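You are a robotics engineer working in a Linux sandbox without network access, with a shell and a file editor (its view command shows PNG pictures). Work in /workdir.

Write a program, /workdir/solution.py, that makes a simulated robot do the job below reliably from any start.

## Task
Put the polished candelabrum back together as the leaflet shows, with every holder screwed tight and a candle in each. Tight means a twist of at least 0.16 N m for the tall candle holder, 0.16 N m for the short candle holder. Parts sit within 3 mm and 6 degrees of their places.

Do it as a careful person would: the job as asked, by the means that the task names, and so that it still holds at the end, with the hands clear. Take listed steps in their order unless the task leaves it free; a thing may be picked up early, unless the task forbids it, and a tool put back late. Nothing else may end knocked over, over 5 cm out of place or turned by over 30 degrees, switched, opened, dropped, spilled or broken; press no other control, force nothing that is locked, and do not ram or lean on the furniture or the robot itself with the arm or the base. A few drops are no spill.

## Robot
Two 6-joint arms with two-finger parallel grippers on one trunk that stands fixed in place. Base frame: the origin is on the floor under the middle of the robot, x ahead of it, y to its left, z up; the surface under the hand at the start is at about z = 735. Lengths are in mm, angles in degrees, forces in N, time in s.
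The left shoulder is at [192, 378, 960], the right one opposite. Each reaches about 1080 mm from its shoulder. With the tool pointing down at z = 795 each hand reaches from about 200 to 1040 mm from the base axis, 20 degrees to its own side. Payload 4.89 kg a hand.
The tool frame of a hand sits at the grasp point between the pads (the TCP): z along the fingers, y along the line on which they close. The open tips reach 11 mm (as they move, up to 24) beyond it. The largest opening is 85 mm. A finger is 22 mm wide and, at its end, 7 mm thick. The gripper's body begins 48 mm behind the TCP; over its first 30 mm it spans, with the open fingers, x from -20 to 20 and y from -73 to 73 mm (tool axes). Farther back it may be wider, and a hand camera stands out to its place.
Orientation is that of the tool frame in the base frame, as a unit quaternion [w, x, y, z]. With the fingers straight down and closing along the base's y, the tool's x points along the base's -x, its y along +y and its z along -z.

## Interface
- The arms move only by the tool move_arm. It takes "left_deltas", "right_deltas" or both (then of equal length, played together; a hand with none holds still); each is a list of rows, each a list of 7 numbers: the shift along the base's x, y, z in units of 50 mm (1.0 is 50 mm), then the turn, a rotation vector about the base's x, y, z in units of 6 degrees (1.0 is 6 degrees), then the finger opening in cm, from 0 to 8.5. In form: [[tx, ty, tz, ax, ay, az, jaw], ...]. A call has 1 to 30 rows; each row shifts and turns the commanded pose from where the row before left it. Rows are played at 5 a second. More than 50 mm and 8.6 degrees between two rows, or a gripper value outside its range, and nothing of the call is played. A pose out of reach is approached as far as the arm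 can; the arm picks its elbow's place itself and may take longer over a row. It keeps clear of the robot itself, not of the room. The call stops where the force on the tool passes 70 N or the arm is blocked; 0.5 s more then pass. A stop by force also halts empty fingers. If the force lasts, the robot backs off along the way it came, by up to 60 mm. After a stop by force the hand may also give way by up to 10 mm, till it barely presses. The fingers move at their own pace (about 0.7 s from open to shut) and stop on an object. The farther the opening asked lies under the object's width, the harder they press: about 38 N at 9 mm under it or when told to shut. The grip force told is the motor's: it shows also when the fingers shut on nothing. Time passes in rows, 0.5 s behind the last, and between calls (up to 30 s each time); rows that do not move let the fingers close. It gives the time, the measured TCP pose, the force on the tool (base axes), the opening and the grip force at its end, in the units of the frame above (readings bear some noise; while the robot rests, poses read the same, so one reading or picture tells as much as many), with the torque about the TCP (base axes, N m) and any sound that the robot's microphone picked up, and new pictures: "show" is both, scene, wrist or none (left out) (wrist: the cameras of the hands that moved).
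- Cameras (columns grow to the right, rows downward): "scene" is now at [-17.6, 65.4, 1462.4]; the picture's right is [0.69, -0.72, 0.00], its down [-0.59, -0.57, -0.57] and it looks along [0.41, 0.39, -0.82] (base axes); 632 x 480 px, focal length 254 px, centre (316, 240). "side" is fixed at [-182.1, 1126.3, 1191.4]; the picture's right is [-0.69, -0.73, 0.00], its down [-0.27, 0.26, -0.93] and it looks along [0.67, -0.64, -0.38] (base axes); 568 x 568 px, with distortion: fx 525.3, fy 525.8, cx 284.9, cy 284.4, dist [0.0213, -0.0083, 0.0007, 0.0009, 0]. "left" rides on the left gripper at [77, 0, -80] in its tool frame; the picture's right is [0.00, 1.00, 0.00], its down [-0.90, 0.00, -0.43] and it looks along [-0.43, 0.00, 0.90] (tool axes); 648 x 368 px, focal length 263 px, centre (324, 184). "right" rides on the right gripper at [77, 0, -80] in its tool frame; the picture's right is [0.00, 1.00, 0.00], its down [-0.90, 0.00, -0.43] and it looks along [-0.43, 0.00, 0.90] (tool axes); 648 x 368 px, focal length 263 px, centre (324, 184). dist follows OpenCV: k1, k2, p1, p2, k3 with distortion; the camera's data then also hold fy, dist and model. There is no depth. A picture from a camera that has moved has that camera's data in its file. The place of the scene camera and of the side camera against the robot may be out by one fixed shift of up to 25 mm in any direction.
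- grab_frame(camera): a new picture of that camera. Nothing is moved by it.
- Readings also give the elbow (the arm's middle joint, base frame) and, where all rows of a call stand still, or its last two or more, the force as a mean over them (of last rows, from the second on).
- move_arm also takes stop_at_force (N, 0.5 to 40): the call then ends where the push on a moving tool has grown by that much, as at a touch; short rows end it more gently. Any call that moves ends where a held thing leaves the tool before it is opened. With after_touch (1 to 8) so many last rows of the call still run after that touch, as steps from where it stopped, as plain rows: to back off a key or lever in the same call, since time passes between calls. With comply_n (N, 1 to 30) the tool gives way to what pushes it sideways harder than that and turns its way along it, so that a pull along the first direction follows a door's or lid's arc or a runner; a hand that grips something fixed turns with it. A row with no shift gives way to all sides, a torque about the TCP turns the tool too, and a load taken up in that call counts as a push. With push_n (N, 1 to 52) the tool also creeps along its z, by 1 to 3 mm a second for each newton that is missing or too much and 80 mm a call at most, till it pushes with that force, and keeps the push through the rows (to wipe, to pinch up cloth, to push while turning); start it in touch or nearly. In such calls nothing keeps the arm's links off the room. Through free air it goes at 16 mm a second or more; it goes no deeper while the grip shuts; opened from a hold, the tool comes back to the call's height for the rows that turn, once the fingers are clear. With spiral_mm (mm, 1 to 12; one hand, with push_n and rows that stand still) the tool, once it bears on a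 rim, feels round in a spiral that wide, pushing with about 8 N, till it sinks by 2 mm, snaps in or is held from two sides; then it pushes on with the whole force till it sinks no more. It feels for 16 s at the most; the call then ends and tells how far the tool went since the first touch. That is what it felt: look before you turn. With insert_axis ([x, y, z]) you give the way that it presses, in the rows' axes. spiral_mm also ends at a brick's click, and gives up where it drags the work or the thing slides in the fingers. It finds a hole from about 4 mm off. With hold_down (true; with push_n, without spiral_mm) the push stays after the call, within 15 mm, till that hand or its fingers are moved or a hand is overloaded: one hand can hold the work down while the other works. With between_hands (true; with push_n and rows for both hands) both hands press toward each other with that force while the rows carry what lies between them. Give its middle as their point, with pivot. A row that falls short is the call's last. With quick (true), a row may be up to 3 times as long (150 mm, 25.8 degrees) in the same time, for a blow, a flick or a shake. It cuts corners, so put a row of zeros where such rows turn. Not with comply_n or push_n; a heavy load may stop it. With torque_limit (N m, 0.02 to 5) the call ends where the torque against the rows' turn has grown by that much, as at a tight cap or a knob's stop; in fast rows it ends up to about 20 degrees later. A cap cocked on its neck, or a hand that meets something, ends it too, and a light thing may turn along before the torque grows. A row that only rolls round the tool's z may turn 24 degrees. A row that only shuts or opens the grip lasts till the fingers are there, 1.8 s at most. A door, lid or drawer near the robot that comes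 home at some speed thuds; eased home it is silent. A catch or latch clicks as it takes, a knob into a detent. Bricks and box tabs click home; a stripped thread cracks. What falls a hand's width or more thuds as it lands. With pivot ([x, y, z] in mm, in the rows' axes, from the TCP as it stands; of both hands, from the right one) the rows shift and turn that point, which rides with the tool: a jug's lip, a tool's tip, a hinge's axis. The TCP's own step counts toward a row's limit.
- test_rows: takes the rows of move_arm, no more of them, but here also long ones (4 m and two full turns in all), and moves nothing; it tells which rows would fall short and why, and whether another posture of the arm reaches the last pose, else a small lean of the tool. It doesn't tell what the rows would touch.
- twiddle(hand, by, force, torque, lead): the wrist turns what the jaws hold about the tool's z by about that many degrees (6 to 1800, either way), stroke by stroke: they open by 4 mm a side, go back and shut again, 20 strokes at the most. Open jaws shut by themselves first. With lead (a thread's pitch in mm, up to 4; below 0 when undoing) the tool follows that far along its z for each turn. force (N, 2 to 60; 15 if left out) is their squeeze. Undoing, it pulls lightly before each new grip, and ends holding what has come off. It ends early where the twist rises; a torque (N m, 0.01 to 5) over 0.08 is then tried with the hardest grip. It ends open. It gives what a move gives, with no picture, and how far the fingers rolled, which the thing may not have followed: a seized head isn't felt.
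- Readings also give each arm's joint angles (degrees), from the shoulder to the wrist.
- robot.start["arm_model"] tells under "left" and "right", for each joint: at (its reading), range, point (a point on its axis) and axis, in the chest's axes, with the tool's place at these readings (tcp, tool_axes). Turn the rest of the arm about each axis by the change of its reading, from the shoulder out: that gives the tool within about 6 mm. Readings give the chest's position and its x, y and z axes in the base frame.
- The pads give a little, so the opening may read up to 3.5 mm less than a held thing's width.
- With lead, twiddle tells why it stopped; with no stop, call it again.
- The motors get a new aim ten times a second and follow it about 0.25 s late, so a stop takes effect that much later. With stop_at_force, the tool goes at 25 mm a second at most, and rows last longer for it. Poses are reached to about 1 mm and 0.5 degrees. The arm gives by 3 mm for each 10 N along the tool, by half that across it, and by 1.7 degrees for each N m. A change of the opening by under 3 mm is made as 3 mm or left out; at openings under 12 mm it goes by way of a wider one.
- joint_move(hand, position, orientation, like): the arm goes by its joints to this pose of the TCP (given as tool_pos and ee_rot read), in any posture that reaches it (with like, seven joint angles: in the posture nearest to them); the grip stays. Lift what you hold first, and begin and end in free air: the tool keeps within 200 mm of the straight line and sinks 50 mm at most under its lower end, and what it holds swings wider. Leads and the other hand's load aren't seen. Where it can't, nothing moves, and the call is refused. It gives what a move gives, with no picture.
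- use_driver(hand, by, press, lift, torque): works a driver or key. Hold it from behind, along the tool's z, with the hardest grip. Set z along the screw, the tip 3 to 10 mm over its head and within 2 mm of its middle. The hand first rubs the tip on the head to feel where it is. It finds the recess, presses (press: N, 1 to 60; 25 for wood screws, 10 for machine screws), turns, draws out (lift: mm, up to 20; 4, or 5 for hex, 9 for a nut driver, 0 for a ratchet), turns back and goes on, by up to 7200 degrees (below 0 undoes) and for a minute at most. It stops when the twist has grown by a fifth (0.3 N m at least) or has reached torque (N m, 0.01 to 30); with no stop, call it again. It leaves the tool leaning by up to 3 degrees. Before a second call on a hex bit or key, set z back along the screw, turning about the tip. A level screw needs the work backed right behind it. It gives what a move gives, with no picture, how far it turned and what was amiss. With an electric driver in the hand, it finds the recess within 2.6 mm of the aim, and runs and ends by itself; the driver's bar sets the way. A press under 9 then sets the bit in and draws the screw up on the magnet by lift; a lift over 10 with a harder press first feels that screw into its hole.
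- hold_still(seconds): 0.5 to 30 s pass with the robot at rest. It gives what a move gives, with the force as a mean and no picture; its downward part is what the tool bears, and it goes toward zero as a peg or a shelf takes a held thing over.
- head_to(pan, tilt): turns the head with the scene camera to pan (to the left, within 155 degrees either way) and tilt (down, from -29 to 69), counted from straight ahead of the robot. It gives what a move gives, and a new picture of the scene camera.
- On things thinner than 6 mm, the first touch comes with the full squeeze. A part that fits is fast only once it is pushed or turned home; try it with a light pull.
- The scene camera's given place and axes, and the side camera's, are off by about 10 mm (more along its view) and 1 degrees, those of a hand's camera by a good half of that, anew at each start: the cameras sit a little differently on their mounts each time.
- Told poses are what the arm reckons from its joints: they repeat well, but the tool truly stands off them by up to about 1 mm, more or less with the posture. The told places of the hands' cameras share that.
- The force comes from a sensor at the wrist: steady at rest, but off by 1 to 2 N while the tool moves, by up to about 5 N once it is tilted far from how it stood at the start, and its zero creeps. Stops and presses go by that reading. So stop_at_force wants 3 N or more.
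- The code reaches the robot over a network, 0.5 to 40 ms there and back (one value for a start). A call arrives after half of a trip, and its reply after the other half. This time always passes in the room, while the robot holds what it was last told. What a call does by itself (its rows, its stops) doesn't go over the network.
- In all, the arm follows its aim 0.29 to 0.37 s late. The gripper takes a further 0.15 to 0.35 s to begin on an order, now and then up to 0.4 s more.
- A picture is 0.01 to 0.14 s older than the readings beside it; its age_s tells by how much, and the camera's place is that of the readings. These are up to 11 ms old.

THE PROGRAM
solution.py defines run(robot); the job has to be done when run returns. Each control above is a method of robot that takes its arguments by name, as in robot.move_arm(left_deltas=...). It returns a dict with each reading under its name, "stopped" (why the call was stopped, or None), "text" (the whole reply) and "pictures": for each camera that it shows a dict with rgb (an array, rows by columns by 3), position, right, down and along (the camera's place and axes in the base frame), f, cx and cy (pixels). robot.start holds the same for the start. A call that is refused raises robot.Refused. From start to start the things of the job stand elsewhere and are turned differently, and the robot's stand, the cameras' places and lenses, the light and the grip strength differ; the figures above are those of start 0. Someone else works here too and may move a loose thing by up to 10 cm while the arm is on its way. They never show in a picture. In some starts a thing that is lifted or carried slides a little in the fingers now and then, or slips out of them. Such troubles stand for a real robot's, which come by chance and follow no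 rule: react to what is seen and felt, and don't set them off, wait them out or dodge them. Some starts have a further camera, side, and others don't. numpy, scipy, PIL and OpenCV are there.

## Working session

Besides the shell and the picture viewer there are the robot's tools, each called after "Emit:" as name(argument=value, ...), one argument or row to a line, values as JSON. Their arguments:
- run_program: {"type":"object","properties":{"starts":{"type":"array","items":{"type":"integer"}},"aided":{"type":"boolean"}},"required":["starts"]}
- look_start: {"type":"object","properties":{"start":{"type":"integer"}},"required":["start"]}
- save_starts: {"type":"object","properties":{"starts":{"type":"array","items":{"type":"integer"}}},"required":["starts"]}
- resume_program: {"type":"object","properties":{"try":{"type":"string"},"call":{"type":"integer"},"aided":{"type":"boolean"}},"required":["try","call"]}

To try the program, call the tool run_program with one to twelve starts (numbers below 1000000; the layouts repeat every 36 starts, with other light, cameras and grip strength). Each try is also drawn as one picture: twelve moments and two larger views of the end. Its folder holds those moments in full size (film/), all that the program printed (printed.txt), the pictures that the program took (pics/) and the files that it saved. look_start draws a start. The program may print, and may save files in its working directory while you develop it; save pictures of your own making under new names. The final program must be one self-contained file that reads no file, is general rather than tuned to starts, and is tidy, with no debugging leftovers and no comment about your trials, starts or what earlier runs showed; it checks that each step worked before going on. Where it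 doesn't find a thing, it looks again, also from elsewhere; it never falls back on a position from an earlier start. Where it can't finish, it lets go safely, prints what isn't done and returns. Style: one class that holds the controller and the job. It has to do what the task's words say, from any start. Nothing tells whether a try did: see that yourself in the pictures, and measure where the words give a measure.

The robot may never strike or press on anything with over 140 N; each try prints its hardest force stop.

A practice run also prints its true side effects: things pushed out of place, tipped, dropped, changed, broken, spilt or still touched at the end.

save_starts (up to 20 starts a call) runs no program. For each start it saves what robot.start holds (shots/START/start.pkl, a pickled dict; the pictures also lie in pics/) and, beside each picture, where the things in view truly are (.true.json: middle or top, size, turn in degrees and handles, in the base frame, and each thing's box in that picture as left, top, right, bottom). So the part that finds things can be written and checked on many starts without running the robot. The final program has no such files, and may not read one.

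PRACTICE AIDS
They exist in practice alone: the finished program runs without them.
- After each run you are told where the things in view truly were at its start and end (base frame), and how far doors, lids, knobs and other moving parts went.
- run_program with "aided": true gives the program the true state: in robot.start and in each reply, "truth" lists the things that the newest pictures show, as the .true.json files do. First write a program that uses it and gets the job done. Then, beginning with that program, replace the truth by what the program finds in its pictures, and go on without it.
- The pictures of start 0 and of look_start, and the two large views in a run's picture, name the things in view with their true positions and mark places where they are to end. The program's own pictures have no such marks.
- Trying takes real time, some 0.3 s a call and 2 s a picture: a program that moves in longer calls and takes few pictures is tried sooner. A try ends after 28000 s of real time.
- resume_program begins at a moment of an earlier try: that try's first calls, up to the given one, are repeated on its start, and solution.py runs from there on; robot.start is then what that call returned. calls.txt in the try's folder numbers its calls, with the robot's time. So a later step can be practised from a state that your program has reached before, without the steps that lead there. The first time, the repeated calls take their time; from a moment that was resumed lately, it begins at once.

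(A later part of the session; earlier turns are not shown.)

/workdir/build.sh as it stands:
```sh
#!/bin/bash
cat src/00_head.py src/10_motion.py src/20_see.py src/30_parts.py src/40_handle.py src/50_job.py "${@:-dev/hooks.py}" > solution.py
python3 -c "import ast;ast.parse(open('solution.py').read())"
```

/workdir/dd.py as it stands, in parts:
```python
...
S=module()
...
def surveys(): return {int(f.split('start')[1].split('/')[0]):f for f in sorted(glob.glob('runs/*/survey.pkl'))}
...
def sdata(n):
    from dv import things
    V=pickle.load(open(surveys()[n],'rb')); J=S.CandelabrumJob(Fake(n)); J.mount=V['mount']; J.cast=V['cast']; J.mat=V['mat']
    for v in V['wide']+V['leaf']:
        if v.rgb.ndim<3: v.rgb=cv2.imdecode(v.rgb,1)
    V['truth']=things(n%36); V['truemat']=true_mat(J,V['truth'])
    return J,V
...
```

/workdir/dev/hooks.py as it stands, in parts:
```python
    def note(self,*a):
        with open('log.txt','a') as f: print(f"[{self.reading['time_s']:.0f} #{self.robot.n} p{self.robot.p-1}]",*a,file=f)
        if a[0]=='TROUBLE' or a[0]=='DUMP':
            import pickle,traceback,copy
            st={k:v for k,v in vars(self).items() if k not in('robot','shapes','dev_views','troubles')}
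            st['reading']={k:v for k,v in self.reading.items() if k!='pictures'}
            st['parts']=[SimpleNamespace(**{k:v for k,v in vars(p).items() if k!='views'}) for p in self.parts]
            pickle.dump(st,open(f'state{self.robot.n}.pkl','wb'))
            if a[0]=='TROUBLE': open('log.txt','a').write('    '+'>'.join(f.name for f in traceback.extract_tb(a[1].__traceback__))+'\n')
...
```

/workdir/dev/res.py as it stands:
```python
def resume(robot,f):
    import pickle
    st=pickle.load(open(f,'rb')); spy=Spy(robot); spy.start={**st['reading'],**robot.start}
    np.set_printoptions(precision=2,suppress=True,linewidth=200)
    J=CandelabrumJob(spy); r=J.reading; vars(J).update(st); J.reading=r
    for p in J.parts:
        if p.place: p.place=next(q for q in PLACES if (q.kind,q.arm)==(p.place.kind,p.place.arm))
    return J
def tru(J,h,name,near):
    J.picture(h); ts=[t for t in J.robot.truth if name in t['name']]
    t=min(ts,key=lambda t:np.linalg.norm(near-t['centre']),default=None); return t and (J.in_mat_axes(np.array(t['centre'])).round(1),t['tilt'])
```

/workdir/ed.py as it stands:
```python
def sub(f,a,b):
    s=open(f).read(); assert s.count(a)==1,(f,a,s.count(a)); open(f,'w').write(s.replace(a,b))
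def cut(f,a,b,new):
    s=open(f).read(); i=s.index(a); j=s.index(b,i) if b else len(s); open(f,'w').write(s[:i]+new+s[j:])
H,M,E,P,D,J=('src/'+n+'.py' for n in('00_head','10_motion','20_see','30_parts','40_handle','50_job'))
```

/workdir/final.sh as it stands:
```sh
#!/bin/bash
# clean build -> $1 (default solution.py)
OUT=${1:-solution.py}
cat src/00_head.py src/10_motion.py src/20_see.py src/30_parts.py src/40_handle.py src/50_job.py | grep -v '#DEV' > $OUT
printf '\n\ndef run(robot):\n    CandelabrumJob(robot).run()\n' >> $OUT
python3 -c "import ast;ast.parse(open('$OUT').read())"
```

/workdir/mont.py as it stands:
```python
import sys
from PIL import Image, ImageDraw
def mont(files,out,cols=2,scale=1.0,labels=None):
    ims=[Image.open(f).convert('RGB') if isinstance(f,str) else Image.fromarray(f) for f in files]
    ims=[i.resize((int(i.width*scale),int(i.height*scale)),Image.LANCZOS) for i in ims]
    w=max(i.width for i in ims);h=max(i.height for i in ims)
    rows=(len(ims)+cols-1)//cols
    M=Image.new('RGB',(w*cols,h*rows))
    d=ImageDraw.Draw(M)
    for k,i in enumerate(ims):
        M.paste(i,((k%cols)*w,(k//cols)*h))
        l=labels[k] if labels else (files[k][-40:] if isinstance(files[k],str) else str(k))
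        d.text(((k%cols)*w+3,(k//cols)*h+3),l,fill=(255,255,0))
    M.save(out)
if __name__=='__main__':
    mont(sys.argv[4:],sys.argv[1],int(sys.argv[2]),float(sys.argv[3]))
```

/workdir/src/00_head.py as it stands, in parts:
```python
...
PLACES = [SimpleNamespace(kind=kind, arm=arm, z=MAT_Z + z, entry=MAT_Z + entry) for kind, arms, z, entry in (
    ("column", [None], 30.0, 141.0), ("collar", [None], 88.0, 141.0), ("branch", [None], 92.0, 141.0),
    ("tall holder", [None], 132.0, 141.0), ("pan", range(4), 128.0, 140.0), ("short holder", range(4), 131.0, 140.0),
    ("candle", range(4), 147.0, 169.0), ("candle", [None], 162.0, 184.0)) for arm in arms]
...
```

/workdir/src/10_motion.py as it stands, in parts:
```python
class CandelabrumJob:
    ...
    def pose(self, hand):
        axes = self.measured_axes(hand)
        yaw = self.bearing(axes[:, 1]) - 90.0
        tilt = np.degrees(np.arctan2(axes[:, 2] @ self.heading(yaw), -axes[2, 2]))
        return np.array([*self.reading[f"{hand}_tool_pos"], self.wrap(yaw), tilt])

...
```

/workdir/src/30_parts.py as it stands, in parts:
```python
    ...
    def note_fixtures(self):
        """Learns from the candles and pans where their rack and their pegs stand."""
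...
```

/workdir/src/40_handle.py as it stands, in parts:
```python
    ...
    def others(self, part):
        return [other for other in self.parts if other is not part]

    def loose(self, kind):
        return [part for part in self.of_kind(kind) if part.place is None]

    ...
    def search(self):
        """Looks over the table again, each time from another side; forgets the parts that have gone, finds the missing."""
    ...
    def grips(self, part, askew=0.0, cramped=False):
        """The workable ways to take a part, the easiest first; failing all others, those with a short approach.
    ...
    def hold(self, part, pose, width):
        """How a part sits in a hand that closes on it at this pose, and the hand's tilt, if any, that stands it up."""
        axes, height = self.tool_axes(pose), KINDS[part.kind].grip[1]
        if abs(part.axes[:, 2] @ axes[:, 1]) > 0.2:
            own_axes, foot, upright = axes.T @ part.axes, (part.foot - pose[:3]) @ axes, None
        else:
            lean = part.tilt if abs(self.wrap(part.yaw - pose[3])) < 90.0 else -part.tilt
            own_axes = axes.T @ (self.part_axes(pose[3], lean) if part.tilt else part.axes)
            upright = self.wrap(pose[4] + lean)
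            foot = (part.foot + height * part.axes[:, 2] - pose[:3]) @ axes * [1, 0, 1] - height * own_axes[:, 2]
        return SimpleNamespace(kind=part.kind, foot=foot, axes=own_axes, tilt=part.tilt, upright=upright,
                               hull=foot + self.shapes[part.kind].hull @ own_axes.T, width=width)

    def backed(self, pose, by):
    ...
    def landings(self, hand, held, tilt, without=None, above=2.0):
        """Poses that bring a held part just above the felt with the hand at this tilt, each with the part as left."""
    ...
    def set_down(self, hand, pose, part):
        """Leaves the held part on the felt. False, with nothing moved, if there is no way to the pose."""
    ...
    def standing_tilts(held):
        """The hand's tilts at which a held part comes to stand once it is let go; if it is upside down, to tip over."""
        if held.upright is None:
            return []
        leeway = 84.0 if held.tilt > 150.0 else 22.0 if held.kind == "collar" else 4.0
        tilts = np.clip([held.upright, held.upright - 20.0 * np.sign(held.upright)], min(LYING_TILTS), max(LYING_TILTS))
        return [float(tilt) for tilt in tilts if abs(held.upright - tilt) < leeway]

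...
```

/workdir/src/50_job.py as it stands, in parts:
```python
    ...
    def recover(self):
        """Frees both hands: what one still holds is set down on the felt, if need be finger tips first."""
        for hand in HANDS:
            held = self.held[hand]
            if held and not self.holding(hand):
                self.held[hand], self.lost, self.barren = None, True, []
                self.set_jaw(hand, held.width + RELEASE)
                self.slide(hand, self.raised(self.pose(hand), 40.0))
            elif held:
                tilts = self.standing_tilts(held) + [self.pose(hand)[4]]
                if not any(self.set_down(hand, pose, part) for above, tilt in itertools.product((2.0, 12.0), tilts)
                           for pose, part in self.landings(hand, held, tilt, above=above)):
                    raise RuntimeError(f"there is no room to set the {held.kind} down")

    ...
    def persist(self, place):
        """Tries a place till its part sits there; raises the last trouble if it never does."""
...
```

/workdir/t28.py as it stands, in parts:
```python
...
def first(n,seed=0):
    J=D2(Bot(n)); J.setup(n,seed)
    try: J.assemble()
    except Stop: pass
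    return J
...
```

```bash
cd /workdir && ./build.sh && cat > t64.py <<'EOF'
"""can each kind be set down again?"""
from dd import *
import itertools
seen=set()
for n,f in sorted(surveys().items(),reverse=True):
    if n%36 in seen or n>10000 or n<700 or n%2!=int(sys.argv[1]): continue
    seen.add(n%36)
    J,V=sdata(n); J.leaflet=V.get('leaflet'); J.parts=list(V['parts']); J.note_fixtures(); J.calibrated=list(S.HANDS); out=[]
    for kind in('column','collar','branch','pan','candle'):
        ps=J.loose(kind)
        if not ps: continue
        p=min(ps,key=J.from_base); gs=J.grips(p)
        if not gs: out.append(f'{kind}:nogrip'); continue
        g=gs[0]; held=J.hold(p,g.pose,g.width); keep=J.parts; J.parts=J.others(p)
        c=sum(len(list(itertools.islice(J.landings(g.hand,held,t,above=a),3))) for a in(2.,12.) for t in J.standing_tilts(held)[:1]+[g.pose[4]])
        J.parts=keep
        if kind in('column','collar'): J.parts=J.others(p)
        out.append(f'{kind}:{c}')
    print(n,n%36,*out,flush=True)
EOF
(timeout 560 python3 t64.py 0 > /tmp/r1.txt 2>&1 & timeout 560 python3 t64.py 1 > /tmp/r2.txt 2>&1; wait); cat /tmp/r1.txt /tmp/r2.txt
```

```text
2008 28 column:12 collar:12 branch:8 pan:6 candle:12
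2006 26 column:12 collar:12 branch:8 pan:6 candle:12
2004 24 column:12 collar:12 branch:4 pan:6 candle:12
2002 22 column:6 collar:12 branch:8 pan:6 candle:12
1112 32 column:12 collar:12 branch:0 pan:6 candle:12
1110 30 column:12 collar:12 branch:8 pan:6 candle:12
1100 20 column:12 collar:12 branch:8 pan:6 candle:12
1098 18 column:12 collar:12 branch:4 pan:6 candle:12
1094 14 column:12 collar:nogrip branch:0 pan:6 candle:12
1092 12 column:12 collar:12 branch:8 pan:6 candle:12
1090 10 column:12 collar:12 branch:0 pan:6 candle:12
1088 8 column:12 collar:12 branch:8 pan:6 candle:12
1086 6 column:12 collar:12 branch:12 pan:6 candle:12
1084 4 column:12 collar:12 branch:0 pan:6 candle:12
754 34 column:12 collar:9 branch:8 pan:6 candle:12
736 16 column:12 collar:12 branch:8 pan:6 candle:12
722 2 column:12 collar:12 branch:0 pan:6 candle:12
720 0 column:12 collar:12 branch:8 pan:6 candle:12
2009 29 column:12 collar:12 branch:0 pan:6 candle:12
2007 27 column:12 collar:12 branch:8 pan:6 candle:12
2005 25 column:12 collar:12 branch:8 pan:6 candle:12
2003 23 column:12 collar:12 branch:4 pan:6 candle:12
2001 21 column:12 collar:12 branch:0 pan:6 candle:12
1113 33 column:12 collar:12 branch:8 pan:6 candle:12
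1099 19 column:12 collar:12 branch:8 pan:6 candle:12
1097 17 column:12 collar:12 branch:4 pan:6 candle:12
1095 15 column:12 collar:12 branch:8 pan:6 candle:12
1093 13 column:12 collar:12 branch:8 pan:6 candle:12
1091 11 column:12 collar:12 branch:8 pan:6 candle:12
1089 9 column:12 collar:12 branch:8 pan:6 candle:12
1083 3 column:12 collar:12 branch:4 pan:6 candle:12
1081 1 column:12 collar:12 branch:4 pan:6 candle:12
755 35 column:12 collar:12 branch:8 pan:6 candle:12
751 31 column:12 collar:12 branch:4 pan:6 candle:12
727 7 column:12 collar:12 branch:8 pan:6 candle:12
725 5 column:12 collar:12 branch:0 pan:6 candle:12
```

```bash
cd /workdir && python3 - <<'EOF'
from ed import *
sub(D,'''                               hull=foot + self.shapes[part.kind].hull @ own_axes.T, width=width)
''','''                               hull=foot + self.shapes[part.kind].hull @ own_axes.T, width=width, origin=(pose, part))
''')
sub(J,'''        """Frees both hands: what one still holds is set down on the felt, if need be finger tips first."""
''','''        """Frees both hands: what one still holds is set down on free felt, else back where it was taken from."""
''')
sub(J,'''                if not any(self.set_down(hand, pose, part) for above, tilt in itertools.product((2.0, 12.0), tilts)
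                           for pose, part in self.landings(hand, held, tilt, above=above)):
''','''                ways = [self.landings(hand, held, tilt, above=above) for above in (2.0, 12.0) for tilt in tilts]
                if not any(self.set_down(hand, pose, part) for pose, part in itertools.chain(*ways, [held.origin])):
''')
EOF
cat > dev/x1.py <<'EOF'
def run(robot):
    J=resume(robot,'/workdir/runs/039_start2009/state164.pkl')
    lower=J.lower; n=[0]
    def bad(hand,pose,place):
        n[0]+=1
        ok=lower(hand,pose,place)
        return ok and n[0] not in (1,)
    CandelabrumJob.lower=lambda s,*a:bad(*a)
    land=CandelabrumJob.landings
    CandelabrumJob.landings=lambda s,hand,held,*a,**k:iter(()) if held.kind=='branch' else land(s,hand,held,*a,**k)
    try:
        for p in PLACES[2:3]: J.persist(p)
    finally: print(''.join(l[:130]+'\n' for l in open('log.txt').read().splitlines()[:200] if any(w in l for w in('====','TROUBLE','set down','pick','touch','sits','spiral'))))
EOF
python3 - <<'EOF'
from ed import *
sub('dev/hooks.py',"            st['reading']=","            st['held']={h:g and SimpleNamespace(**{**vars(g),'origin':(g.origin[0],SimpleNamespace(**{k:v for k,v in vars(g.origin[1]).items() if k!='views'}))}) if g and hasattr(g,'origin') else g for h,g in self.held.items()}\n            st['reading']=")
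EOF
./build.sh dev/hooks.py dev/res.py dev/x1.py && echo ok
```

```text
ok
```

Emit:
resume_program(
  try="039_start2009",
  call=164,
  aided=true,
)

```text
start 2009: the program ran to its end; ended at 514 s after 67 calls; force stops 0; side effects: none; picture: runs/046_start2009/film.png
truly, at the start (base frame, mm): fluted column middle [645.0, -91.0, 772.0], turned 137.0 degrees; round collar middle [836.0, -181.0, 750.0], turned 36.0 degrees; candelabrum branch middle [1004.0, 45.0, 766.0], turned -43.0 degrees; drip pan middle [528.0, -87.0, 758.0], turned -135.0 degrees; drip pan middle [468.0, -147.0, 758.0], turned -135.0 degrees; drip pan middle [588.0, -147.0, 758.0], turned -135.0 degrees; drip pan middle [528.0, -207.0, 758.0], turned -135.0 degrees; ivory candle middle [740.0, -179.0, 793.0], turned -135.0 degrees; ivory candle middle [698.0, -221.0, 793.0], turned -135.0 degrees; ivory candle middle [655.0, -264.0, 793.0], turned -135.0 degrees; ivory candle middle [613.0, -306.0, 793.0], turned -135.0 degrees; ivory candle middle [571.0, -349.0, 793.0], turned -135.0 degrees; tall candle holder middle [784.0, -240.0, 752.0], turned -50.0 degrees; short candle holder middle [888.0, 143.0, 758.0], turned 131.0 degrees; short candle holder middle [896.0, 282.0, 758.0], turned -81.0 degrees; short candle holder middle [924.0, 191.0, 758.0], turned -17.0 degrees
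truly, at the end (base frame, mm): fluted column middle [723.0, -19.0, 802.0], turned 139.0 degrees; round collar middle [722.0, -19.0, 841.0], turned -35.0 degrees; candelabrum branch middle [722.0, -20.0, 858.0], turned -45.0 degrees; drip pan middle [528.0, -87.0, 758.0], turned -135.0 degrees; drip pan middle [468.0, -147.0, 758.0], turned -135.0 degrees; drip pan middle [588.0, -147.0, 758.0], turned -135.0 degrees; drip pan middle [528.0, -207.0, 758.0], turned -135.0 degrees; ivory candle middle [740.0, -179.0, 793.0], turned -135.0 degrees; ivory candle middle [698.0, -221.0, 793.0], turned -135.0 degrees; ivory candle middle [655.0, -264.0, 793.0], turned -135.0 degrees; ivory candle middle [613.0, -306.0, 793.0], turned -135.0 degrees; ivory candle middle [571.0, -349.0, 793.0], turned -135.0 degrees; tall candle holder middle [787.0, -237.0, 752.0], turned 36.0 degrees; short candle holder middle [888.0, 144.0, 758.0], turned 72.0 degrees; short candle holder middle [897.0, 282.0, 758.0], turned -21.0 degrees; short candle holder middle [923.0, 190.0, 758.0], turned -77.0 degrees
[371 #0 p-1] ===== branch None
[443 #32 p11] pick branch left [362.  30.] bite 12.0 open 46.0 cost 37 w 27.9 21.7 [ 0.3 -0.3  0.4]
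[454 #37 p12]   touch True left [15.5  0.3  0. ] [0.4, -0.4, -4.1] 27.9
[456 #39 p12]   touch True left [-0.3  0.1  0.3] [1.2, -0.3, -1.7] 27.9
[459 #40 p12] TROUBLE the branch did not go onto its place
[459 #40 p12] ===== branch None
[466 #43 p12] set down branch 0.0 [128. 247. 767.] [362.  30.] dz 0.0
[500 #59 p17] pick branch left [362.  30.] bite 12.0 open 46.0 cost 38 w 27.9 22.0 [ 0.4 -0.4  0.6]
[511 #64 p18]   touch True left [-0.5  0.4 -0.1] [0.2, 0.1, -2.1] 27.9
[514 #67 p19]   sits branch 0.29
```

```bash
cd /workdir && ./final.sh final_v2.py && ./build.sh && cat runs/03[2789]_*/log.txt | grep TROUBLE | sed 's/.*TROUBLE//' | sort | uniq -c | sort -rn; cat > summ.py <<'EOF'
import sys,glob,re
for f in sorted(glob.glob(f'runs/{sys.argv[1]}_*/log.txt')):
    kind=None; out=[]
    for l in open(f):
        m=re.search(r'===== (.*)',l)
        if m: kind=m[1]
        if 'TROUBLE' in l: out.append(f"{kind}:{re.search(r'#(\d+)',l)[1]}:{l.split('TROUBLE')[1].strip()[:34]}")
        if 'find base' in l or 'no way' in l or 'not there' in l: out.append(f"{kind}:{l.split('] ',1)[1].strip()[:20]}")
        if ' pick ' in l and re.search(r' w \S+ 0\.\d',l): out.append(f'{kind}:missed')
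    print(f[5:-8],' | '.join(out)[:600])
EOF
python3 summ.py 039
```

```text
     12  no candle is to be found
      6  no short holder could be found and stood up
      6  no collar is to be found
      5  the left hand was stopped on its way
      4  the short holder slipped out or got caught
      4  no column could be found and stood up
      3  the tall holder was not caught
      2  there is no way to the column
      2  the tall holder slipped out or got caught
      2  the short holder was not caught
      2  the short holder did not go onto its place
      2  the branch slipped out or got caught
      1  the tall holder did not go onto its place
      1  the right hand was stopped on its way
      1  the collar was not caught
039_start1095 candle 2:679:no candle is to be found | candle 2:743:no candle is to be found | candle 2:807:no candle is to be found | candle 2:871:no candle is to be found | candle 2:935:no candle is to be found | candle 2:999:no candle is to be found
039_start1112 
039_start1113 
039_start2001 
039_start2002 column None:95:the left hand was stopped on its w
039_start2003 branch None:111:the left hand was stopped on its w | short holder 3:446:the short holder slipped out or go
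039_start2004 branch None:130:the branch slipped out or got caug
039_start2005 pan 3:288:the right hand was stopped on its  | candle 2:673:no candle is to be found | candle 2:737:no candle is to be found | candle 2:801:no candle is to be found | candle 2:865:no candle is to be found | candle 2:929:no candle is to be found | candle 2:993:no candle is to be found
039_start2006 
039_start2007 
039_start2008 
039_start2009 branch None:164:the branch slipped out or got caug | tall holder None:259:the tall holder slipped out or got
```

```bash
cd /workdir; ls; ls runs | tail -5; wc -l src/*; cat build.sh final.sh
```

```text
build.sh
cal1.py
cal2.py
dd.py
dev
dv.py
e1.py
e2.py
e3.py
e4.py
e5.py
e6.py
e7.py
e8.py
e9.py
ed.py
final.sh
final_v1.py
final_v2.py
kin.py
lint.py
m2.py
m3.py
m4.py
m5.py
meas.py
mont.py
pics
pp.py
rr.py
runs
shots
solution.py
sp.py
src
st.py
start0
summ.py
t1.py
t10.py
t11.py
t12.py
t13.py
t14.py
t15.py
t16.py
t17.py
t18.py
t19.py
t2.py
t20.py
t21.py
t22.py
t23.py
t24.py
t25.py
t26.py
t27.py
t28.py
t29.py
t3.py
t30.py
t31.py
t32.py
t33.py
t34.py
t35.py
t36.py
t37.py
t38.py
t39.py
t4.py
t40.py
t41.py
t42.py
t43.py
t44.py
t45.py
t46.py
t47.py
t48.py
t49.py
t5.py
t50.py
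t51.py
t52.py
t53.py
t54.py
t55.py
t56.py
t6.py
t60.py
t61.py
t62.py
t63.py
t64.py
t7.py
t8.py
t9.py
tab.py
tab.txt
tab2.py
v
042_start3033
043_start3033
044_start2009
045_start2009
046_start2009
   112 src/00_head.py
   431 src/10_motion.py
   328 src/20_see.py
   398 src/30_parts.py
   377 src/40_handle.py
   298 src/50_job.py
  1944 total
#!/bin/bash
cat src/00_head.py src/10_motion.py src/20_see.py src/30_parts.py src/40_handle.py src/50_job.py "${@:-dev/hooks.py}" > solution.py
python3 -c "import ast;ast.parse(open('solution.py').read())"
#!/bin/bash
# clean build -> $1 (default solution.py)
OUT=${1:-solution.py}
cat src/00_head.py src/10_motion.py src/20_see.py src/30_parts.py src/40_handle.py src/50_job.py | grep -v '#DEV' > $OUT
printf '\n\ndef run(robot):\n    CandelabrumJob(robot).run()\n' >> $OUT
python3 -c "import ast;ast.parse(open('$OUT').read())"
```

```bash
cd /workdir; ./final.sh && python3 lint.py; diff solution.py final_v2.py && echo same; sed -n 1,545p solution.py
```

```text
fields never read []
max line 124 over 130: 0
[]
['print(f"Stopped: {trouble}.")', 'print("Not done: " + ", ".join(undone) + "." if undone else "The candelabrum is put together.")']
same
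"""Reassembles the candelabrum: column, collar, branch, tall holder, pans, short holders, candles.

Units are mm, degrees and N, in the robot's base frame. A hand pose is (x, y, z, yaw, tilt):
the jaws always close along a level line, and a positive tilt lowers the camera's side.
"""
import contextlib
import functools
import itertools
from types import SimpleNamespace

import cv2
import numpy as np
from scipy.optimize import least_squares
from scipy.sparse.csgraph import dijkstra
from scipy.spatial.transform import Rotation

HANDS = ("left", "right")
UP = np.array([0.0, 0.0, 1.0])

# The hand camera in the tool frame: its place; its right, down and along as columns; and how
# steeply it looks down when the fingers point straight down.
CAMERA_AT = np.array([77.0, 0.0, -80.0])
CAMERA_AXES = np.array([[0.0, -0.9026, -0.4305], [1.0, 0.0, 0.0], [0.0, -0.4305, 0.9026]])
CAMERA_PITCH = 64.5

# The felt's red and blue against its green (as logarithms), and the level from which a channel is blown out.
FELT_TINT = np.array([0.395, 0.05])
BLOWN = 244

# The table and the felt mat on it. Mat axes: x away from the robot, y to the left.
TABLE_Z = 735.0
TABLE_FRONT = -200.0
MAT_Z = 743.0
MAT_HALF = np.array([160.0, 400.0])
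LEAFLET_HALF = np.array([10.0, 227.0, 160.0])
LEAFLET_LEAN = 30.0
PROP_HALF = np.array([150.0, 255.0, 1.0])
RACK_MARGIN = np.array([20.0, 20.0, 20.0])
PEG_HEIGHT = 10.0
SETTLING = 25.0

# Each kind of part, in heights above its own foot: how many there are; the tilts at which it can
# rest on a table; the sharp rims on its top and its outline, as (radius, height); the cylinders
# that enclose it, as (radius, bottom, top); and where it is gripped, as (width, height).
CUP = [(14.5, -22), (14.5, -3), (15.8, -2.8), (15.8, 0), (11.6, 0), (11.2, -18), (0, -18)]
KINDS = {
    "base": SimpleNamespace(
        count=1, tilts=(0,), rims=[], grip=None,
        outline=[(53, 6), (50, 10), (36, 17), (24, 24), (15, 30), (5, 30), (5, 126), (2.5, 130), (2.5, 141), (0, 141)],
        body=[(50, 6, 14), (38, 14, 22), (24, 22, 30), (5.5, 30, 130), (2.5, 130, 141)]),
    "branch": SimpleNamespace(
        count=1, tilts=(0,), rims=[(13.8, 41)], grip=(28.0, 43.0),
        outline=[(5, 16), (14, 16), (14, 41), (5, 41)], body=[(14, 16, 41)]),
    "pan": SimpleNamespace(
        count=4, tilts=(0, 180), rims=[(24.9, 10)], grip=(49.7, 9.0),
        outline=[(3.5, 0), (11, 0), (20, 4), (25, 9), (25, 10), (23.5, 10), (19, 5), (11, 1.5), (3.5, 1.5)],
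        body=[(25, 0, 10)]),
    "column": SimpleNamespace(
        count=1, tilts=(0, 81, 180), rims=[(13.1, 58), (6.2, 58)], grip=(40.0, 41.0),
        outline=[(6.2, 0), (14.5, 0), (14.5, 1), (12.5, 7), (17.5, 25), (21, 40), (21, 45), (13.1, 58), (6.2, 58)],
        body=[(16, 0, 20), (21, 20, 49), (18, 49, 54), (15.5, 54, 56), (13.5, 56, 58)]),
    "tall holder": SimpleNamespace(
        count=1, tilts=(0, 82, 180), rims=[(15.9, 52), (11.6, 52)], grip=(30.5, 41.0),
        outline=[(2.5, 0), (10, 0), (10, 2.5), (7.3, 4.5), (7.3, 22)] + [(r, 52 + z) for r, z in CUP],
        body=[(10, 0, 25), (16, 25, 52)]),
    "short holder": SimpleNamespace(
        count=4, tilts=(0, 87, 180), rims=[(15.9, 38), (11.6, 38)], grip=(30.5, 27.0),
        outline=[(2.5, 0), (10.5, 0), (10.5, 2.5), (7.3, 7)] + [(r, 38 + z) for r, z in CUP],
        body=[(11, 0, 11), (16, 11, 38)]),
    "collar": SimpleNamespace(
        count=1, tilts=(0, 90), rims=[(12.7, 20), (6.2, 20)], grip=(34.3, 10.0),
        outline=[(6.2, 0), (12.7, 0), (15.5, 4), (17.3, 10), (15.5, 16), (12.7, 19.2), (12.7, 20), (6.2, 20)],
        body=[(17.3, 0, 16), (15, 16, 18), (13, 18, 20)]),
    "candle": SimpleNamespace(
        count=5, tilts=(0, 90), rims=[], grip=(20.9, 58.0),
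        outline=[(0, 0), (10.5, 0), (10.5, 86), (7, 95), (0, 100)], body=[(10.5, 0, 100)]),
}
SMALL_KINDS = ["column", "tall holder", "short holder", "collar"]
BASE_HALF = 57.5
ARM_CURVE = [(13, 23.5), (28, 26), (40, 23), (55, 12), (68, 4), (78, 2.5), (88, 6), (93, 15), (93, 22)]
ARM_END = [(4.5, 21), (11.3, 34), (11.3, 35.5), (2.6, 35.5), (2.6, 47.5), (0, 47.5)]
ARM_BODY = [((13, 25), (38, 25), 6), ((38, 25), (70, 2), 6.5), ((68, 4), (95, 6), 7.5),
            ((93, 8), (93, 35.5), 11.3), ((93, 35.5), (93, 48), 2.6)]
ARM_REACH = 93.0
DISC = (11.3, 35.5)

# The places of the leaflet, in its order: the kind of part, the arm (None for the middle), the
# height of the part's foot there, and the height of the rod, stud or cup that it has to pass first.
PLACES = [SimpleNamespace(kind=kind, arm=arm, z=MAT_Z + z, entry=MAT_Z + entry) for kind, arms, z, entry in (
    ("column", [None], 30.0, 141.0), ("collar", [None], 88.0, 141.0), ("branch", [None], 92.0, 141.0),
    ("tall holder", [None], 132.0, 141.0), ("pan", range(4), 128.0, 140.0), ("short holder", range(4), 131.0, 140.0),
    ("candle", range(4), 147.0, 169.0), ("candle", [None], 162.0, 184.0)) for arm in arms]
THREAD = 4.0
TIGHT = 0.16

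# Handling: the hand's tilts for standing and for lying parts, how far the finger tips may reach past
# the gripping place, and the ways that the hand goes around a grip.
TILTS = (0.0, 15.0, -15.0, 30.0, -30.0, 45.0, -45.0)
LYING_TILTS = (0.0, 15.0, -15.0, 30.0, -30.0, 38.0, 45.0, -45.0, -53.0, -60.0)
BITES = {12.0: 0.0, 8.5: 8.0, 6.0: 25.0, 3.5: 70.0}
SPARES = {18.0: 0.0, 9.0: 25.0}
ASKEW = (0.0, 90.0, 20.0, -20.0, 70.0, -70.0, 45.0, -45.0)
FINGER_HALF = 11.0
SQUEEZE = 6.0
RELEASE = 14.0
BACK_OFF = 65.0
LIFT = 70.0
HOVER = 25.0
SEATED = 3.5
SLID = 16.0
SPREAD = 175.0
ATTEMPTS = 6


class CandelabrumJob:
    def __init__(self, robot):
        self.robot = robot
        self.troubles = (RuntimeError, robot.Refused)
        self.reading = dict(robot.start)
        self.jaw = {hand: min(85.0, self.reading[f"{hand}_grip_width"]) for hand in HANDS}
        self.arms = {hand: self.measure_arm(hand) for hand in HANDS}
        self.mount = {hand: np.zeros(6) for hand in HANDS}
        self.cast = dict.fromkeys(HANDS + ("scene",), (0.0, 0.0))
        self.held = dict.fromkeys(HANDS)
        self.ordered = dict.fromkeys(HANDS)
        self.calibrated = []
        self.shapes = {kind: self.shape(kind) for kind in KINDS}
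        self.mat = None
        self.leaflet = None
        self.rack = None
        self.pegs = []
        self.parts = []
        self.lost = False
        self.barren = []
        self.misgrips = []
        self.searches = 0
        self.slack = []

    # ------------------------------------------------------------------ geometry

    @staticmethod
    def wrap(angle):
        return (angle + 180.0) % 360.0 - 180.0

    @staticmethod
    def heading(angle):
        return np.array([np.cos(np.radians(angle)), np.sin(np.radians(angle)), 0.0])

    @staticmethod
    def bearing(vector):
        return float(np.degrees(np.arctan2(vector[1], vector[0])))

    @staticmethod
    def spin(angle):
        return Rotation.from_euler("z", angle, degrees=True).as_matrix()

    @staticmethod
    def tool_axes(pose):
        """The tool's x, y and z as columns, for one pose or an array of them."""
        yaw, tilt = np.radians(pose[..., 3]), np.radians(pose[..., 4])
        c, s, ct, st = np.cos(yaw), np.sin(yaw), np.cos(tilt), np.sin(tilt)
        columns = [(-c * ct, -s * ct, -st), (-s, c, 0 * c), (c * st, s * st, -ct)]
        return np.stack([np.stack(column, -1) for column in columns], -1)

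    @staticmethod
    def axes_along(axis):
        """Some right-handed axes whose third is the given one."""
        side = np.cross(axis, UP if abs(axis[2]) < 0.9 else [0.0, -1.0, 0.0])
        side /= np.linalg.norm(side)
        return np.stack([side, np.cross(axis, side), axis], 1)

    def on_mat(self, x, y, z=MAT_Z):
        return self.mat.centre + self.spin(self.mat.yaw) @ [x, y, z]

    def in_mat_axes(self, points):
        return (points - self.mat.centre) @ self.spin(self.mat.yaw)

    # ------------------------------------------------------------------ kinematics

    def measure_arm(self, hand):
        """Link lengths, bending senses and joint zeros, taken from the robot's arm model."""
        model = self.reading["arm_model"][hand]
        chest = np.array(self.reading["chest position"])
        point, axis = np.array(model["point"]) + chest, np.array(model["axis"])
        tcp, axes = np.array(model["tcp"]) + chest, np.array(model["tool_axes"]).T
        across = axis[1]
        wrist = point[5] + axis[5] * ((point[6] - point[5]) @ axis[5])
        upper, fore = np.cross(across, point[3] - point[1]), np.cross(across, point[4] - point[3])
        used = [0, 1, 3, 4, 5, 6]
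        arm = SimpleNamespace(
            root=point[0], tool=np.linalg.norm(tcp - wrist), knuckle=(wrist - point[5]) @ axis[5],
            upper=np.linalg.norm(upper), fore=np.linalg.norm(fore),
            offsets=(np.array([point[1], point[4], wrist]) - point[0]) @ across,
            side=np.sign(np.cross(wrist - point[0], across)[2]),
            bend=np.sign(np.cross(upper, fore) @ across),
            flip=np.sign(np.cross(across, axes[:, 2]) @ axis[5]),
            senses=np.sign([axis[0][2], 1, axis[3] @ across, axis[4] @ across, 1, axis[6] @ axes[:, 2]]),
            limits=np.array(model["range"])[used], zeros=np.zeros(6))
        arm.zeros = np.array(model["at"])[used] - self.posture(arm, tcp[None], axes[None]).joints[0]
        return arm

    def posture(self, arm, tcp, axes):
        """Joint angles and joint places that bring the tool to the given places and axes."""
        def angle(a, b, about):
            return np.degrees(np.arctan2((np.cross(a, b) * about).sum(-1), (a * b).sum(-1)))

        along = axes[:, :, 2]
        wrist = tcp - arm.tool * along
        out = wrist - arm.root
        lateral = arm.offsets[2] / np.maximum(np.hypot(out[:, 0], out[:, 1]), 1.0)
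        swing = np.arctan2(out[:, 1], out[:, 0]) + arm.side * np.arccos(np.clip(lateral, -1, 1))
        across = np.stack([np.cos(swing), np.sin(swing), 0 * swing], 1)
        pitch = arm.flip * np.cross(across, along)
        pitch /= np.maximum(np.linalg.norm(pitch, axis=1, keepdims=True), 1e-9)
        span = out - arm.knuckle * pitch - arm.offsets[2] * across
        length = np.linalg.norm(span, axis=1, keepdims=True)
        share = (arm.upper ** 2 - arm.fore ** 2 + length ** 2) / (2 * length)
        rise = np.sqrt(np.maximum(arm.upper ** 2 - share ** 2, 0.0))
        upper = (share * span - arm.bend * rise * np.cross(across, span)) / length
        fore = span - upper
        joints = arm.zeros + arm.senses * np.stack([
            np.degrees(swing), angle(UP, upper, across), angle(upper, fore, across),
            angle(fore, pitch, across), angle(across, along, pitch), angle(pitch, axes[:, :, 0], along)], 1)
        middle = arm.limits.mean(1)
        joints = middle + self.wrap(joints - middle)
        slack = np.minimum(joints - arm.limits[:, 0], arm.limits[:, 1] - joints)
        slack[:, 2] = np.minimum(slack[:, 2], 1.2 * (joints[:, 2] - 3.0))
        slack[:, 4] = np.minimum(joints[:, 4], 180.0 - joints[:, 4]) - 15.0
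        slack[np.abs(lateral) > 0.8] = -1.0
        outer, inner = arm.offsets[0] * across, arm.offsets[1] * across
        chain = [arm.root + outer, arm.root + upper + outer, arm.root + upper + inner,
                 arm.root + span + inner, wrist - arm.knuckle * pitch, wrist]
        return SimpleNamespace(joints=joints, slack=slack, chain=np.stack(chain, 1))

    def posture_at(self, hand, poses):
        return self.posture(self.arms[hand], poses[:, :3], self.tool_axes(poses))

    # ------------------------------------------------------------------ clearance

    @staticmethod
    def tip_reach(opening):
        """How far the finger tips stand beyond the TCP at this opening."""
        return np.sqrt(57.0 ** 2 - (opening / 2 - 5.5) ** 2) - 32.5

    def hand_balls(self, opening):
        """The hand as balls (x, y, z, radius) in the tool frame."""
        tip, half = self.tip_reach(opening), opening / 2
        balls = [(x, side * (half + y), tip - back, radius) for side in (-1, 1)
                 for xs, y, back, radius in (((-9, 0, 9), 2, 2, 2), ((-9, 0, 9), 5.5, 2, 2),
                                             ((-7, 7), 7, 11, 6.5), ((-7, 7), 7, 21, 6.5),
                                             ((-7, 7), 7, 31, 6.5), ((-8, 8), 10, 44, 10),
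                                             ((-8, 8), 25, 48, 11)) for x in xs]
        balls += [(0, side * y, z, radius) for side in (-1, 1) for y, z, radius in (
            (min(half + 22, 60), -50, 21), (57, -78, 22), (18, -70, 24), (25, -95, 28))]
        balls += [(81, -10, -100, 21), (81, 10, -100, 21), (55, 0, -118, 14),
                  (-43, -18, -100, 22), (-43, 18, -100, 22)]
        balls += [(0, 0, z, 46) for z in (-125, -160, -200)]
        return np.array(balls, float)

    @staticmethod
    def link_balls(chain):
        """The arm's links as balls along the chain of its joints."""
        balls = []
        for link, (count, radius) in enumerate(((6, 66), (2, 66), (7, 50), (3, 56), (3, 54))):
            share = np.linspace(0, 1, count)[None, :, None]
            centres = chain[:, link, None] * (1 - share) + chain[:, link + 1, None] * share
            balls.append(np.concatenate([centres, np.full(centres.shape[:2] + (1,), radius)], 2))
        return np.concatenate(balls, 1)

    def box(self, centre, yaw, half, lean=0.0):
        axes = self.spin(yaw) @ Rotation.from_euler("y", lean, degrees=True).as_matrix()
        return SimpleNamespace(centre=np.array(centre, float), axes=axes, half=np.array(half, float), round=False)

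    def rod(self, start, end, radius):
        length = np.linalg.norm(end - start)
        return SimpleNamespace(centre=(start + end) / 2, axes=self.axes_along((end - start) / length),
                               half=np.array([radius, radius, length / 2]), round=True)

    @staticmethod
    def distance(solids, balls):
        """The gap between each ball and the solid nearest to it."""
        flat = balls.reshape(-1, 4)
        gap = np.full(len(flat), 60.0)
        for solid in solids:
            reach = np.abs(solid.axes) @ solid.half + 60.0
            near = np.flatnonzero((np.abs(flat[:, :3] - solid.centre) < reach + flat[:, 3:]).all(1))
            local = np.abs((flat[near, :3] - solid.centre) @ solid.axes)
            if solid.round:
                local[:, 0], local[:, 1] = np.hypot(local[:, 0], local[:, 1]), -1e3
            local -= solid.half
            signed = np.linalg.norm(np.maximum(local, 0), axis=1) + np.minimum(local.max(1), 0)
            gap[near] = np.minimum(gap[near], signed - flat[near, 3])
        return gap.reshape(balls.shape[:-1])

    def enclosure(self, kind):
        """The solids that enclose a kind of part, in its own axes."""
        solids = [self.rod(low * UP, high * UP, radius) for radius, low, high in KINDS[kind].body]
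        if kind == "base":
            solids.append(self.box(3.0 * UP, 0.0, (BASE_HALF, BASE_HALF, 3.0)))
        if kind == "branch":
            solids += [self.rod(r0 * out + z0 * UP, r1 * out + z1 * UP, radius)
                       for out in map(self.heading, (0, 90, 180, 270)) for (r0, z0), (r1, z1), radius in ARM_BODY]
        return solids

    def part_solids(self, part):
        return [SimpleNamespace(centre=part.foot + part.axes @ solid.centre, axes=part.axes @ solid.axes,
                                half=solid.half, round=solid.round) for solid in self.shapes[part.kind].solids]

    def mat_solid(self, margin=0.0):
        return self.box(self.on_mat(0, 0, TABLE_Z), self.mat.yaw, (*MAT_HALF + margin, MAT_Z - TABLE_Z))

    def table_top(self):
        return [self.box(self.on_mat(100, 0, TABLE_Z - 35), self.mat.yaw, (310, 620, 35)), self.mat_solid(2.5)]

    def things(self, without=None):
        """All that stands on the table; before the survey, the room that it may take."""
        things = [self.leaflet or self.box(self.on_mat(330, 0, TABLE_Z + 130), self.mat.yaw, (20, 450, 160), LEAFLET_LEAN)]
        if not self.parts:
            things += [self.box(self.on_mat(0, 0, TABLE_Z), self.mat.yaw, (260, 450, 70)),
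                       self.box(self.on_mat(0, -150, TABLE_Z), self.mat.yaw, (160, 250, 150))]
        things += self.pegs + ([self.rack] if self.rack else [])
        return things + [solid for part in self.parts if part is not without for solid in self.part_solids(part)]

    def arm_solids(self, hand, pose):
        chain = self.posture_at(hand, pose[None]).chain[0]
        return [self.rod(a, b, 72) for a, b in zip(chain, chain[1:])] + [
            self.rod(chain[0] - 72 * UP, chain[0] + 72 * UP, 68), self.rod(chain[-1], pose[:3], 120)]

    def solids(self, hand):
        """All that a hand has to keep clear of on its way: table, things, the wall behind and the other arm."""
        wall, other = self.box(self.on_mat(530, 0), self.mat.yaw, (50, 1500, 900)), self.other(hand)
        return self.table_top() + self.things() + [wall] + self.arm_solids(other, self.pose(other))

    def load_balls(self, hand):
        grip = self.held[hand]
        return grip and np.column_stack([grip.hull, np.full(len(grip.hull), 2.0)])

    def own_body(self):
        """The robot's stand, head post and shoulders."""
        return [self.box((0, 0, 740), 0, (140, 570, 62)), self.box((-60, 0, 1170), 0, (90, 70, 370))] + [
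            self.rod(arm.root - 160 * UP, arm.root + 70 * UP, 72) for arm in self.arms.values()]

    def clearance(self, hand, poses, opening, solids, load=None, slack=10.0, steady=0.0):
        """For each pose, the least gap between arm, hand or load and anything else; -99 out of reach.

        The joints keep slack degrees from their ends. The shoulder, which can't stray, gets steady mm of credit.
        """
        posture = self.posture_at(hand, poses)
        reachable = posture.slack.min(1) > slack
        gaps = np.full(len(poses), -99.0)
        if not reachable.any():
            return gaps
        local = self.hand_balls(opening)
        local[:, 3] += np.where(local[:, 3] > 12, 4.0, 0.0)
        if load is not None:
            local = np.vstack([local, load])
        poses = poses[reachable]
        balls = np.repeat(local[None], len(poses), 0)
        balls[..., :3] = poses[:, None, :3] + local[:, :3] @ self.tool_axes(poses).transpose(0, 2, 1)
        links = self.link_balls(posture.chain[reachable])
        links[:, 0, 3] -= steady
        body = self.own_body()
        gaps[reachable] = np.min([
            self.distance(solids + body, balls).min(1), self.distance(solids, links).min(1),
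            self.distance(body, links[:, -6:]).min(1),
            self.gap_to_upper_arm(posture.chain[reachable], balls)], 0)
        return gaps

    @staticmethod
    def gap_to_upper_arm(chain, balls):
        start, step = chain[:, None, 0], (chain[:, 1] - chain[:, 0])[:, None]
        share = np.clip(((balls[..., :3] - start) * step).sum(-1) / (step * step).sum(-1), 0, 1)
        apart = np.linalg.norm(balls[..., :3] - start - share[..., None] * step, axis=-1)
        return (apart - balls[..., 3]).min(1) - 66.0

    # ------------------------------------------------------------------ moving

    @staticmethod
    def other(hand):
        return HANDS[1 - HANDS.index(hand)]

    def command(self, control, **arguments):
        reply = getattr(self.robot, control)(**arguments)
        self.reading.update(reply)
        return reply

    def measured_axes(self, hand):
        w, x, y, z = self.reading[f"{hand}_ee_rot"]
        return Rotation.from_quat([x, y, z, w]).as_matrix()

    def pose(self, hand):
        axes = self.measured_axes(hand)
        yaw = self.bearing(axes[:, 1]) - 90.0
        tilt = np.degrees(np.arctan2(axes[:, 2] @ self.heading(yaw), -axes[2, 2]))
        return np.array([*self.reading[f"{hand}_tool_pos"], self.wrap(yaw), tilt])

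    @staticmethod
    def raised(pose, by):
        return pose + [0, 0, by, 0, 0]

    def within_reach(self, hand, pose, goal):
        """The goal, or the last pose on the straight way to it that the arm can still take."""
        way = np.linspace(pose, goal, 20)
        return way[np.cumprod(self.posture_at(hand, way[1:]).slack.min(1) > 10.0).sum()]

    def polar(self, hand, poses):
        """Poses as an arm meets them: swing and distance from its shoulder, height, yaw against the swing, tilt."""
        arm = self.arms[hand]
        out = poses[:, :2] - arm.root[:2]
        swing = np.degrees(np.arctan2(out[:, 1], out[:, 0]))
        roll = -arm.senses[5] * self.posture_at(hand, poses).joints[:, 5]
        yaw = roll + self.wrap(poses[:, 3] - swing - roll)
        return np.column_stack([swing, np.hypot(*out.T), poses[:, 2], yaw, poses[:, 4]])

    def unpolar(self, hand, polar):
        swing, distance, z, yaw, tilt = polar.T
        x, y, _ = self.arms[hand].root
        return np.column_stack([x + distance * np.cos(np.radians(swing)), y + distance * np.sin(np.radians(swing)),
                                z, yaw + swing, tilt])

    @staticmethod
    def steps(a, b, step):
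        """How many rows of at most step mm and 7.5 degrees lead from one polar pose to another."""
        swing, distance, z, yaw, tilt = np.moveaxis(b - a, -1, 0)
        arc = np.radians(swing) * np.maximum(a[..., 1], b[..., 1])
        return np.maximum(np.sqrt(arc ** 2 + distance ** 2 + z ** 2) / step, np.hypot(yaw + swing, tilt) / 7.5)

    @staticmethod
    def between(a, b, steps):
        """The poses of a leg, without its start, in about so many steps; it begins and ends gently."""
        count = max(1, int(np.ceil(steps)))
        weights = np.array([0.4, 0.8] + [1.0] * (count - 2) + [0.8, 0.4] if count > 1 else [1.0])
        return a + np.cumsum(weights)[:, None] / weights.sum() * (b - a)

    def play(self, hand, poses, **options):
        """Moves the hand through the poses, a row each. True unless it was stopped."""
        start, ordered = self.pose(hand)[:3], self.ordered[hand]
        if ordered is not None and np.linalg.norm(ordered - start) < 1.5:
            start += 0.75 * (ordered - start)
        axes = np.concatenate([[self.measured_axes(hand)], self.tool_axes(poses)])
        turns = Rotation.from_matrix(axes[1:] @ axes[:-1].transpose(0, 2, 1)).as_rotvec(degrees=True)
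        rows = np.column_stack([np.diff(np.vstack([start, poses[:, :3]]), axis=0) / 50.0, turns / 6.0,
                                np.full(len(turns), self.jaw[hand] / 10.0)])
        self.ordered[hand] = None
        for first in range(0, len(rows), 30):
            if self.command("move_arm", **{f"{hand}_deltas": rows[first:first + 30].tolist()}, **options)["stopped"]:
                return False
        self.ordered[hand] = poses[-1, :3]
        return True

    def slide(self, hand, pose, step=20.0, **options):
        """Moves the hand straight to a pose nearby. True unless it was stopped."""
        start = self.pose(hand)
        way = np.array([*(pose - start)[:3], self.wrap(pose[3] - start[3]), pose[4] - start[4]])
        steps = max(np.linalg.norm(way[:3]) / step, np.linalg.norm(way[3:]) / 7.5)
        return self.play(hand, self.between(start, start + way, steps), **options)

    def set_jaw(self, hand, opening):
        self.jaw[hand] = float(np.clip(opening, 0.0, 85.0))
        self.command("move_arm", **{f"{hand}_deltas": [[0.0] * 6 + [self.jaw[hand] / 10.0]]})
        return self.reading[f"{hand}_grip_width"]

    def bear_down(self, hand, rows, turn=0.0, **options):
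        """Rows in which the hand pushes down on the spot, turning by so much in all."""
        self.ordered[hand] = None
        row = [0.0] * 5 + [turn / rows / 6.0, self.jaw[hand] / 10.0]
        return self.command("move_arm", **{f"{hand}_deltas": [row] * rows}, **options)["stopped"]

    def stations(self, hand, ends):
        """Polar poses at which a route between two ends may turn: above and behind them, and scattered between."""
        moves = [(0, inward, up, 0, 0) for up in (30, 70, 120, 190, 270) for inward in (0, -60)]
        random = np.random.default_rng(0)
        scattered = ends[0] + random.uniform(size=(120, 1)) * (ends[1] - ends[0]) + random.uniform(
            (-15, -130, 0, -50, -20), (15, 130, 260, 50, 20), (120, 5)) * random.uniform(0.3, 1.5, (120, 1))
        scattered[:, 4] *= random.uniform(size=120)
        if self.held[hand]:
            places = self.in_mat_axes(self.unpolar(hand, scattered)[:, :3])
            scattered = scattered[(np.abs(places[:, :2]) < MAT_HALF).all(1)]
        hubs = ends * [1, 0, 0, 1, 0] + [0.0, 540.0, 1130.0, 0.0, 0.0]
        return np.vstack([ends[0] + moves, ends[1] + moves, hubs,
                          0.7 * ends + 0.3 * hubs, 0.4 * ends + 0.6 * hubs, scattered])

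    def route(self, hand, goal):
        """The poses of a short route to the goal that keeps the joints in range and clear of everything, or None."""
        def gaps(poses):
            return self.clearance(hand, poses, self.reading[f"{hand}_grip_width"], solids, self.load_balls(hand), 2.0, 14.0)

        def spare(poses):
            from_ends = end_gaps - 2.0 + 0.3 * np.linalg.norm(poses[:, None, :3] - ends[:, :3], axis=2)
            return gaps(poses) - np.minimum(from_ends.min(1), 22.0)

        @functools.lru_cache(maxsize=None)
        def free(a, b):
            poses = self.unpolar(hand, np.linspace(nodes[a], nodes[b], int(self.steps(nodes[a], nodes[b], 15.0)) + 2))
            return np.abs(np.diff(self.posture_at(hand, poses).joints, axis=0)).max() < 25.0 and spare(poses[1:]).min() >= 0

        solids, ends = self.solids(hand), np.array([self.pose(hand), goal])
        end_gaps = np.maximum(gaps(ends), -5.0)
        nodes = self.polar(hand, ends)
        if end_gaps[1] < 0:
            return None
        stations = self.stations(hand, nodes)
        nodes = np.vstack([nodes, stations[spare(self.unpolar(hand, stations)) >= 0]])
        costs = self.steps(nodes[:, None], nodes, 45.0) + 3.0
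        for _ in range(150):
            before = dijkstra(costs, indices=1, return_predecessors=True)[1]
            if before[0] < 0:
                break
            path = [0]
            while path[-1] != 1:
                path.append(before[path[-1]])
            blocked = next(((a, b) for a, b in zip(path, path[1:]) if not free(a, b)), None)
            if not blocked:
                step = 30.0 if self.held[hand] else 45.0
                legs = [self.between(a, b, self.steps(a, b, step)) for a, b in zip(nodes[path], nodes[path[1:]])]
                return self.unpolar(hand, np.vstack([np.vstack([leg, leg[-1]]) for leg in legs])[:-1])
            costs[blocked] = costs[blocked[::-1]] = np.inf
            costs[list(blocked)] += 0.5
        return None

    def travel(self, hand, goal):
        """Brings the hand through free air to the goal. False, with nothing moved, if there is no way."""
        poses = self.route(hand, goal)
        if poses is None:
            return False
        if not self.play(hand, poses):
            raise RuntimeError(f"the {hand} hand was stopped on its way")
        if np.linalg.norm(self.pose(hand)[:3] - goal[:3]) > 6.0:
            raise RuntimeError(f"the {hand} hand fell short")
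        return True

    def rest_pose(self, hand):
        """A pose high beside the robot, where this arm leaves the table to the other."""
        root, outward = self.arms[hand].root, 1.0 if hand == "left" else -1.0
        farthest = np.clip(outward * self.bearing(self.mat.centre - root) + 75.0, 20.0, 100.0)
        swings = outward * (farthest - np.arange(0.0, 61.0, 10.0))
        poses = self.unpolar(hand, np.array([(swing, 400.0, 1130.0, 0.0, 0.0) for swing in swings]))
        return poses[np.minimum(self.clearance(hand, poses, 85.0, self.things()), 30.0).argmax()]

    def rest(self, hand):
        goal = self.rest_pose(hand)
        if np.linalg.norm(self.pose(hand)[:3] - goal[:3]) > 20.0 and not self.travel(hand, goal):
            raise RuntimeError(f"the {hand} hand has no clear way back")

    # ------------------------------------------------------------------ pictures
```

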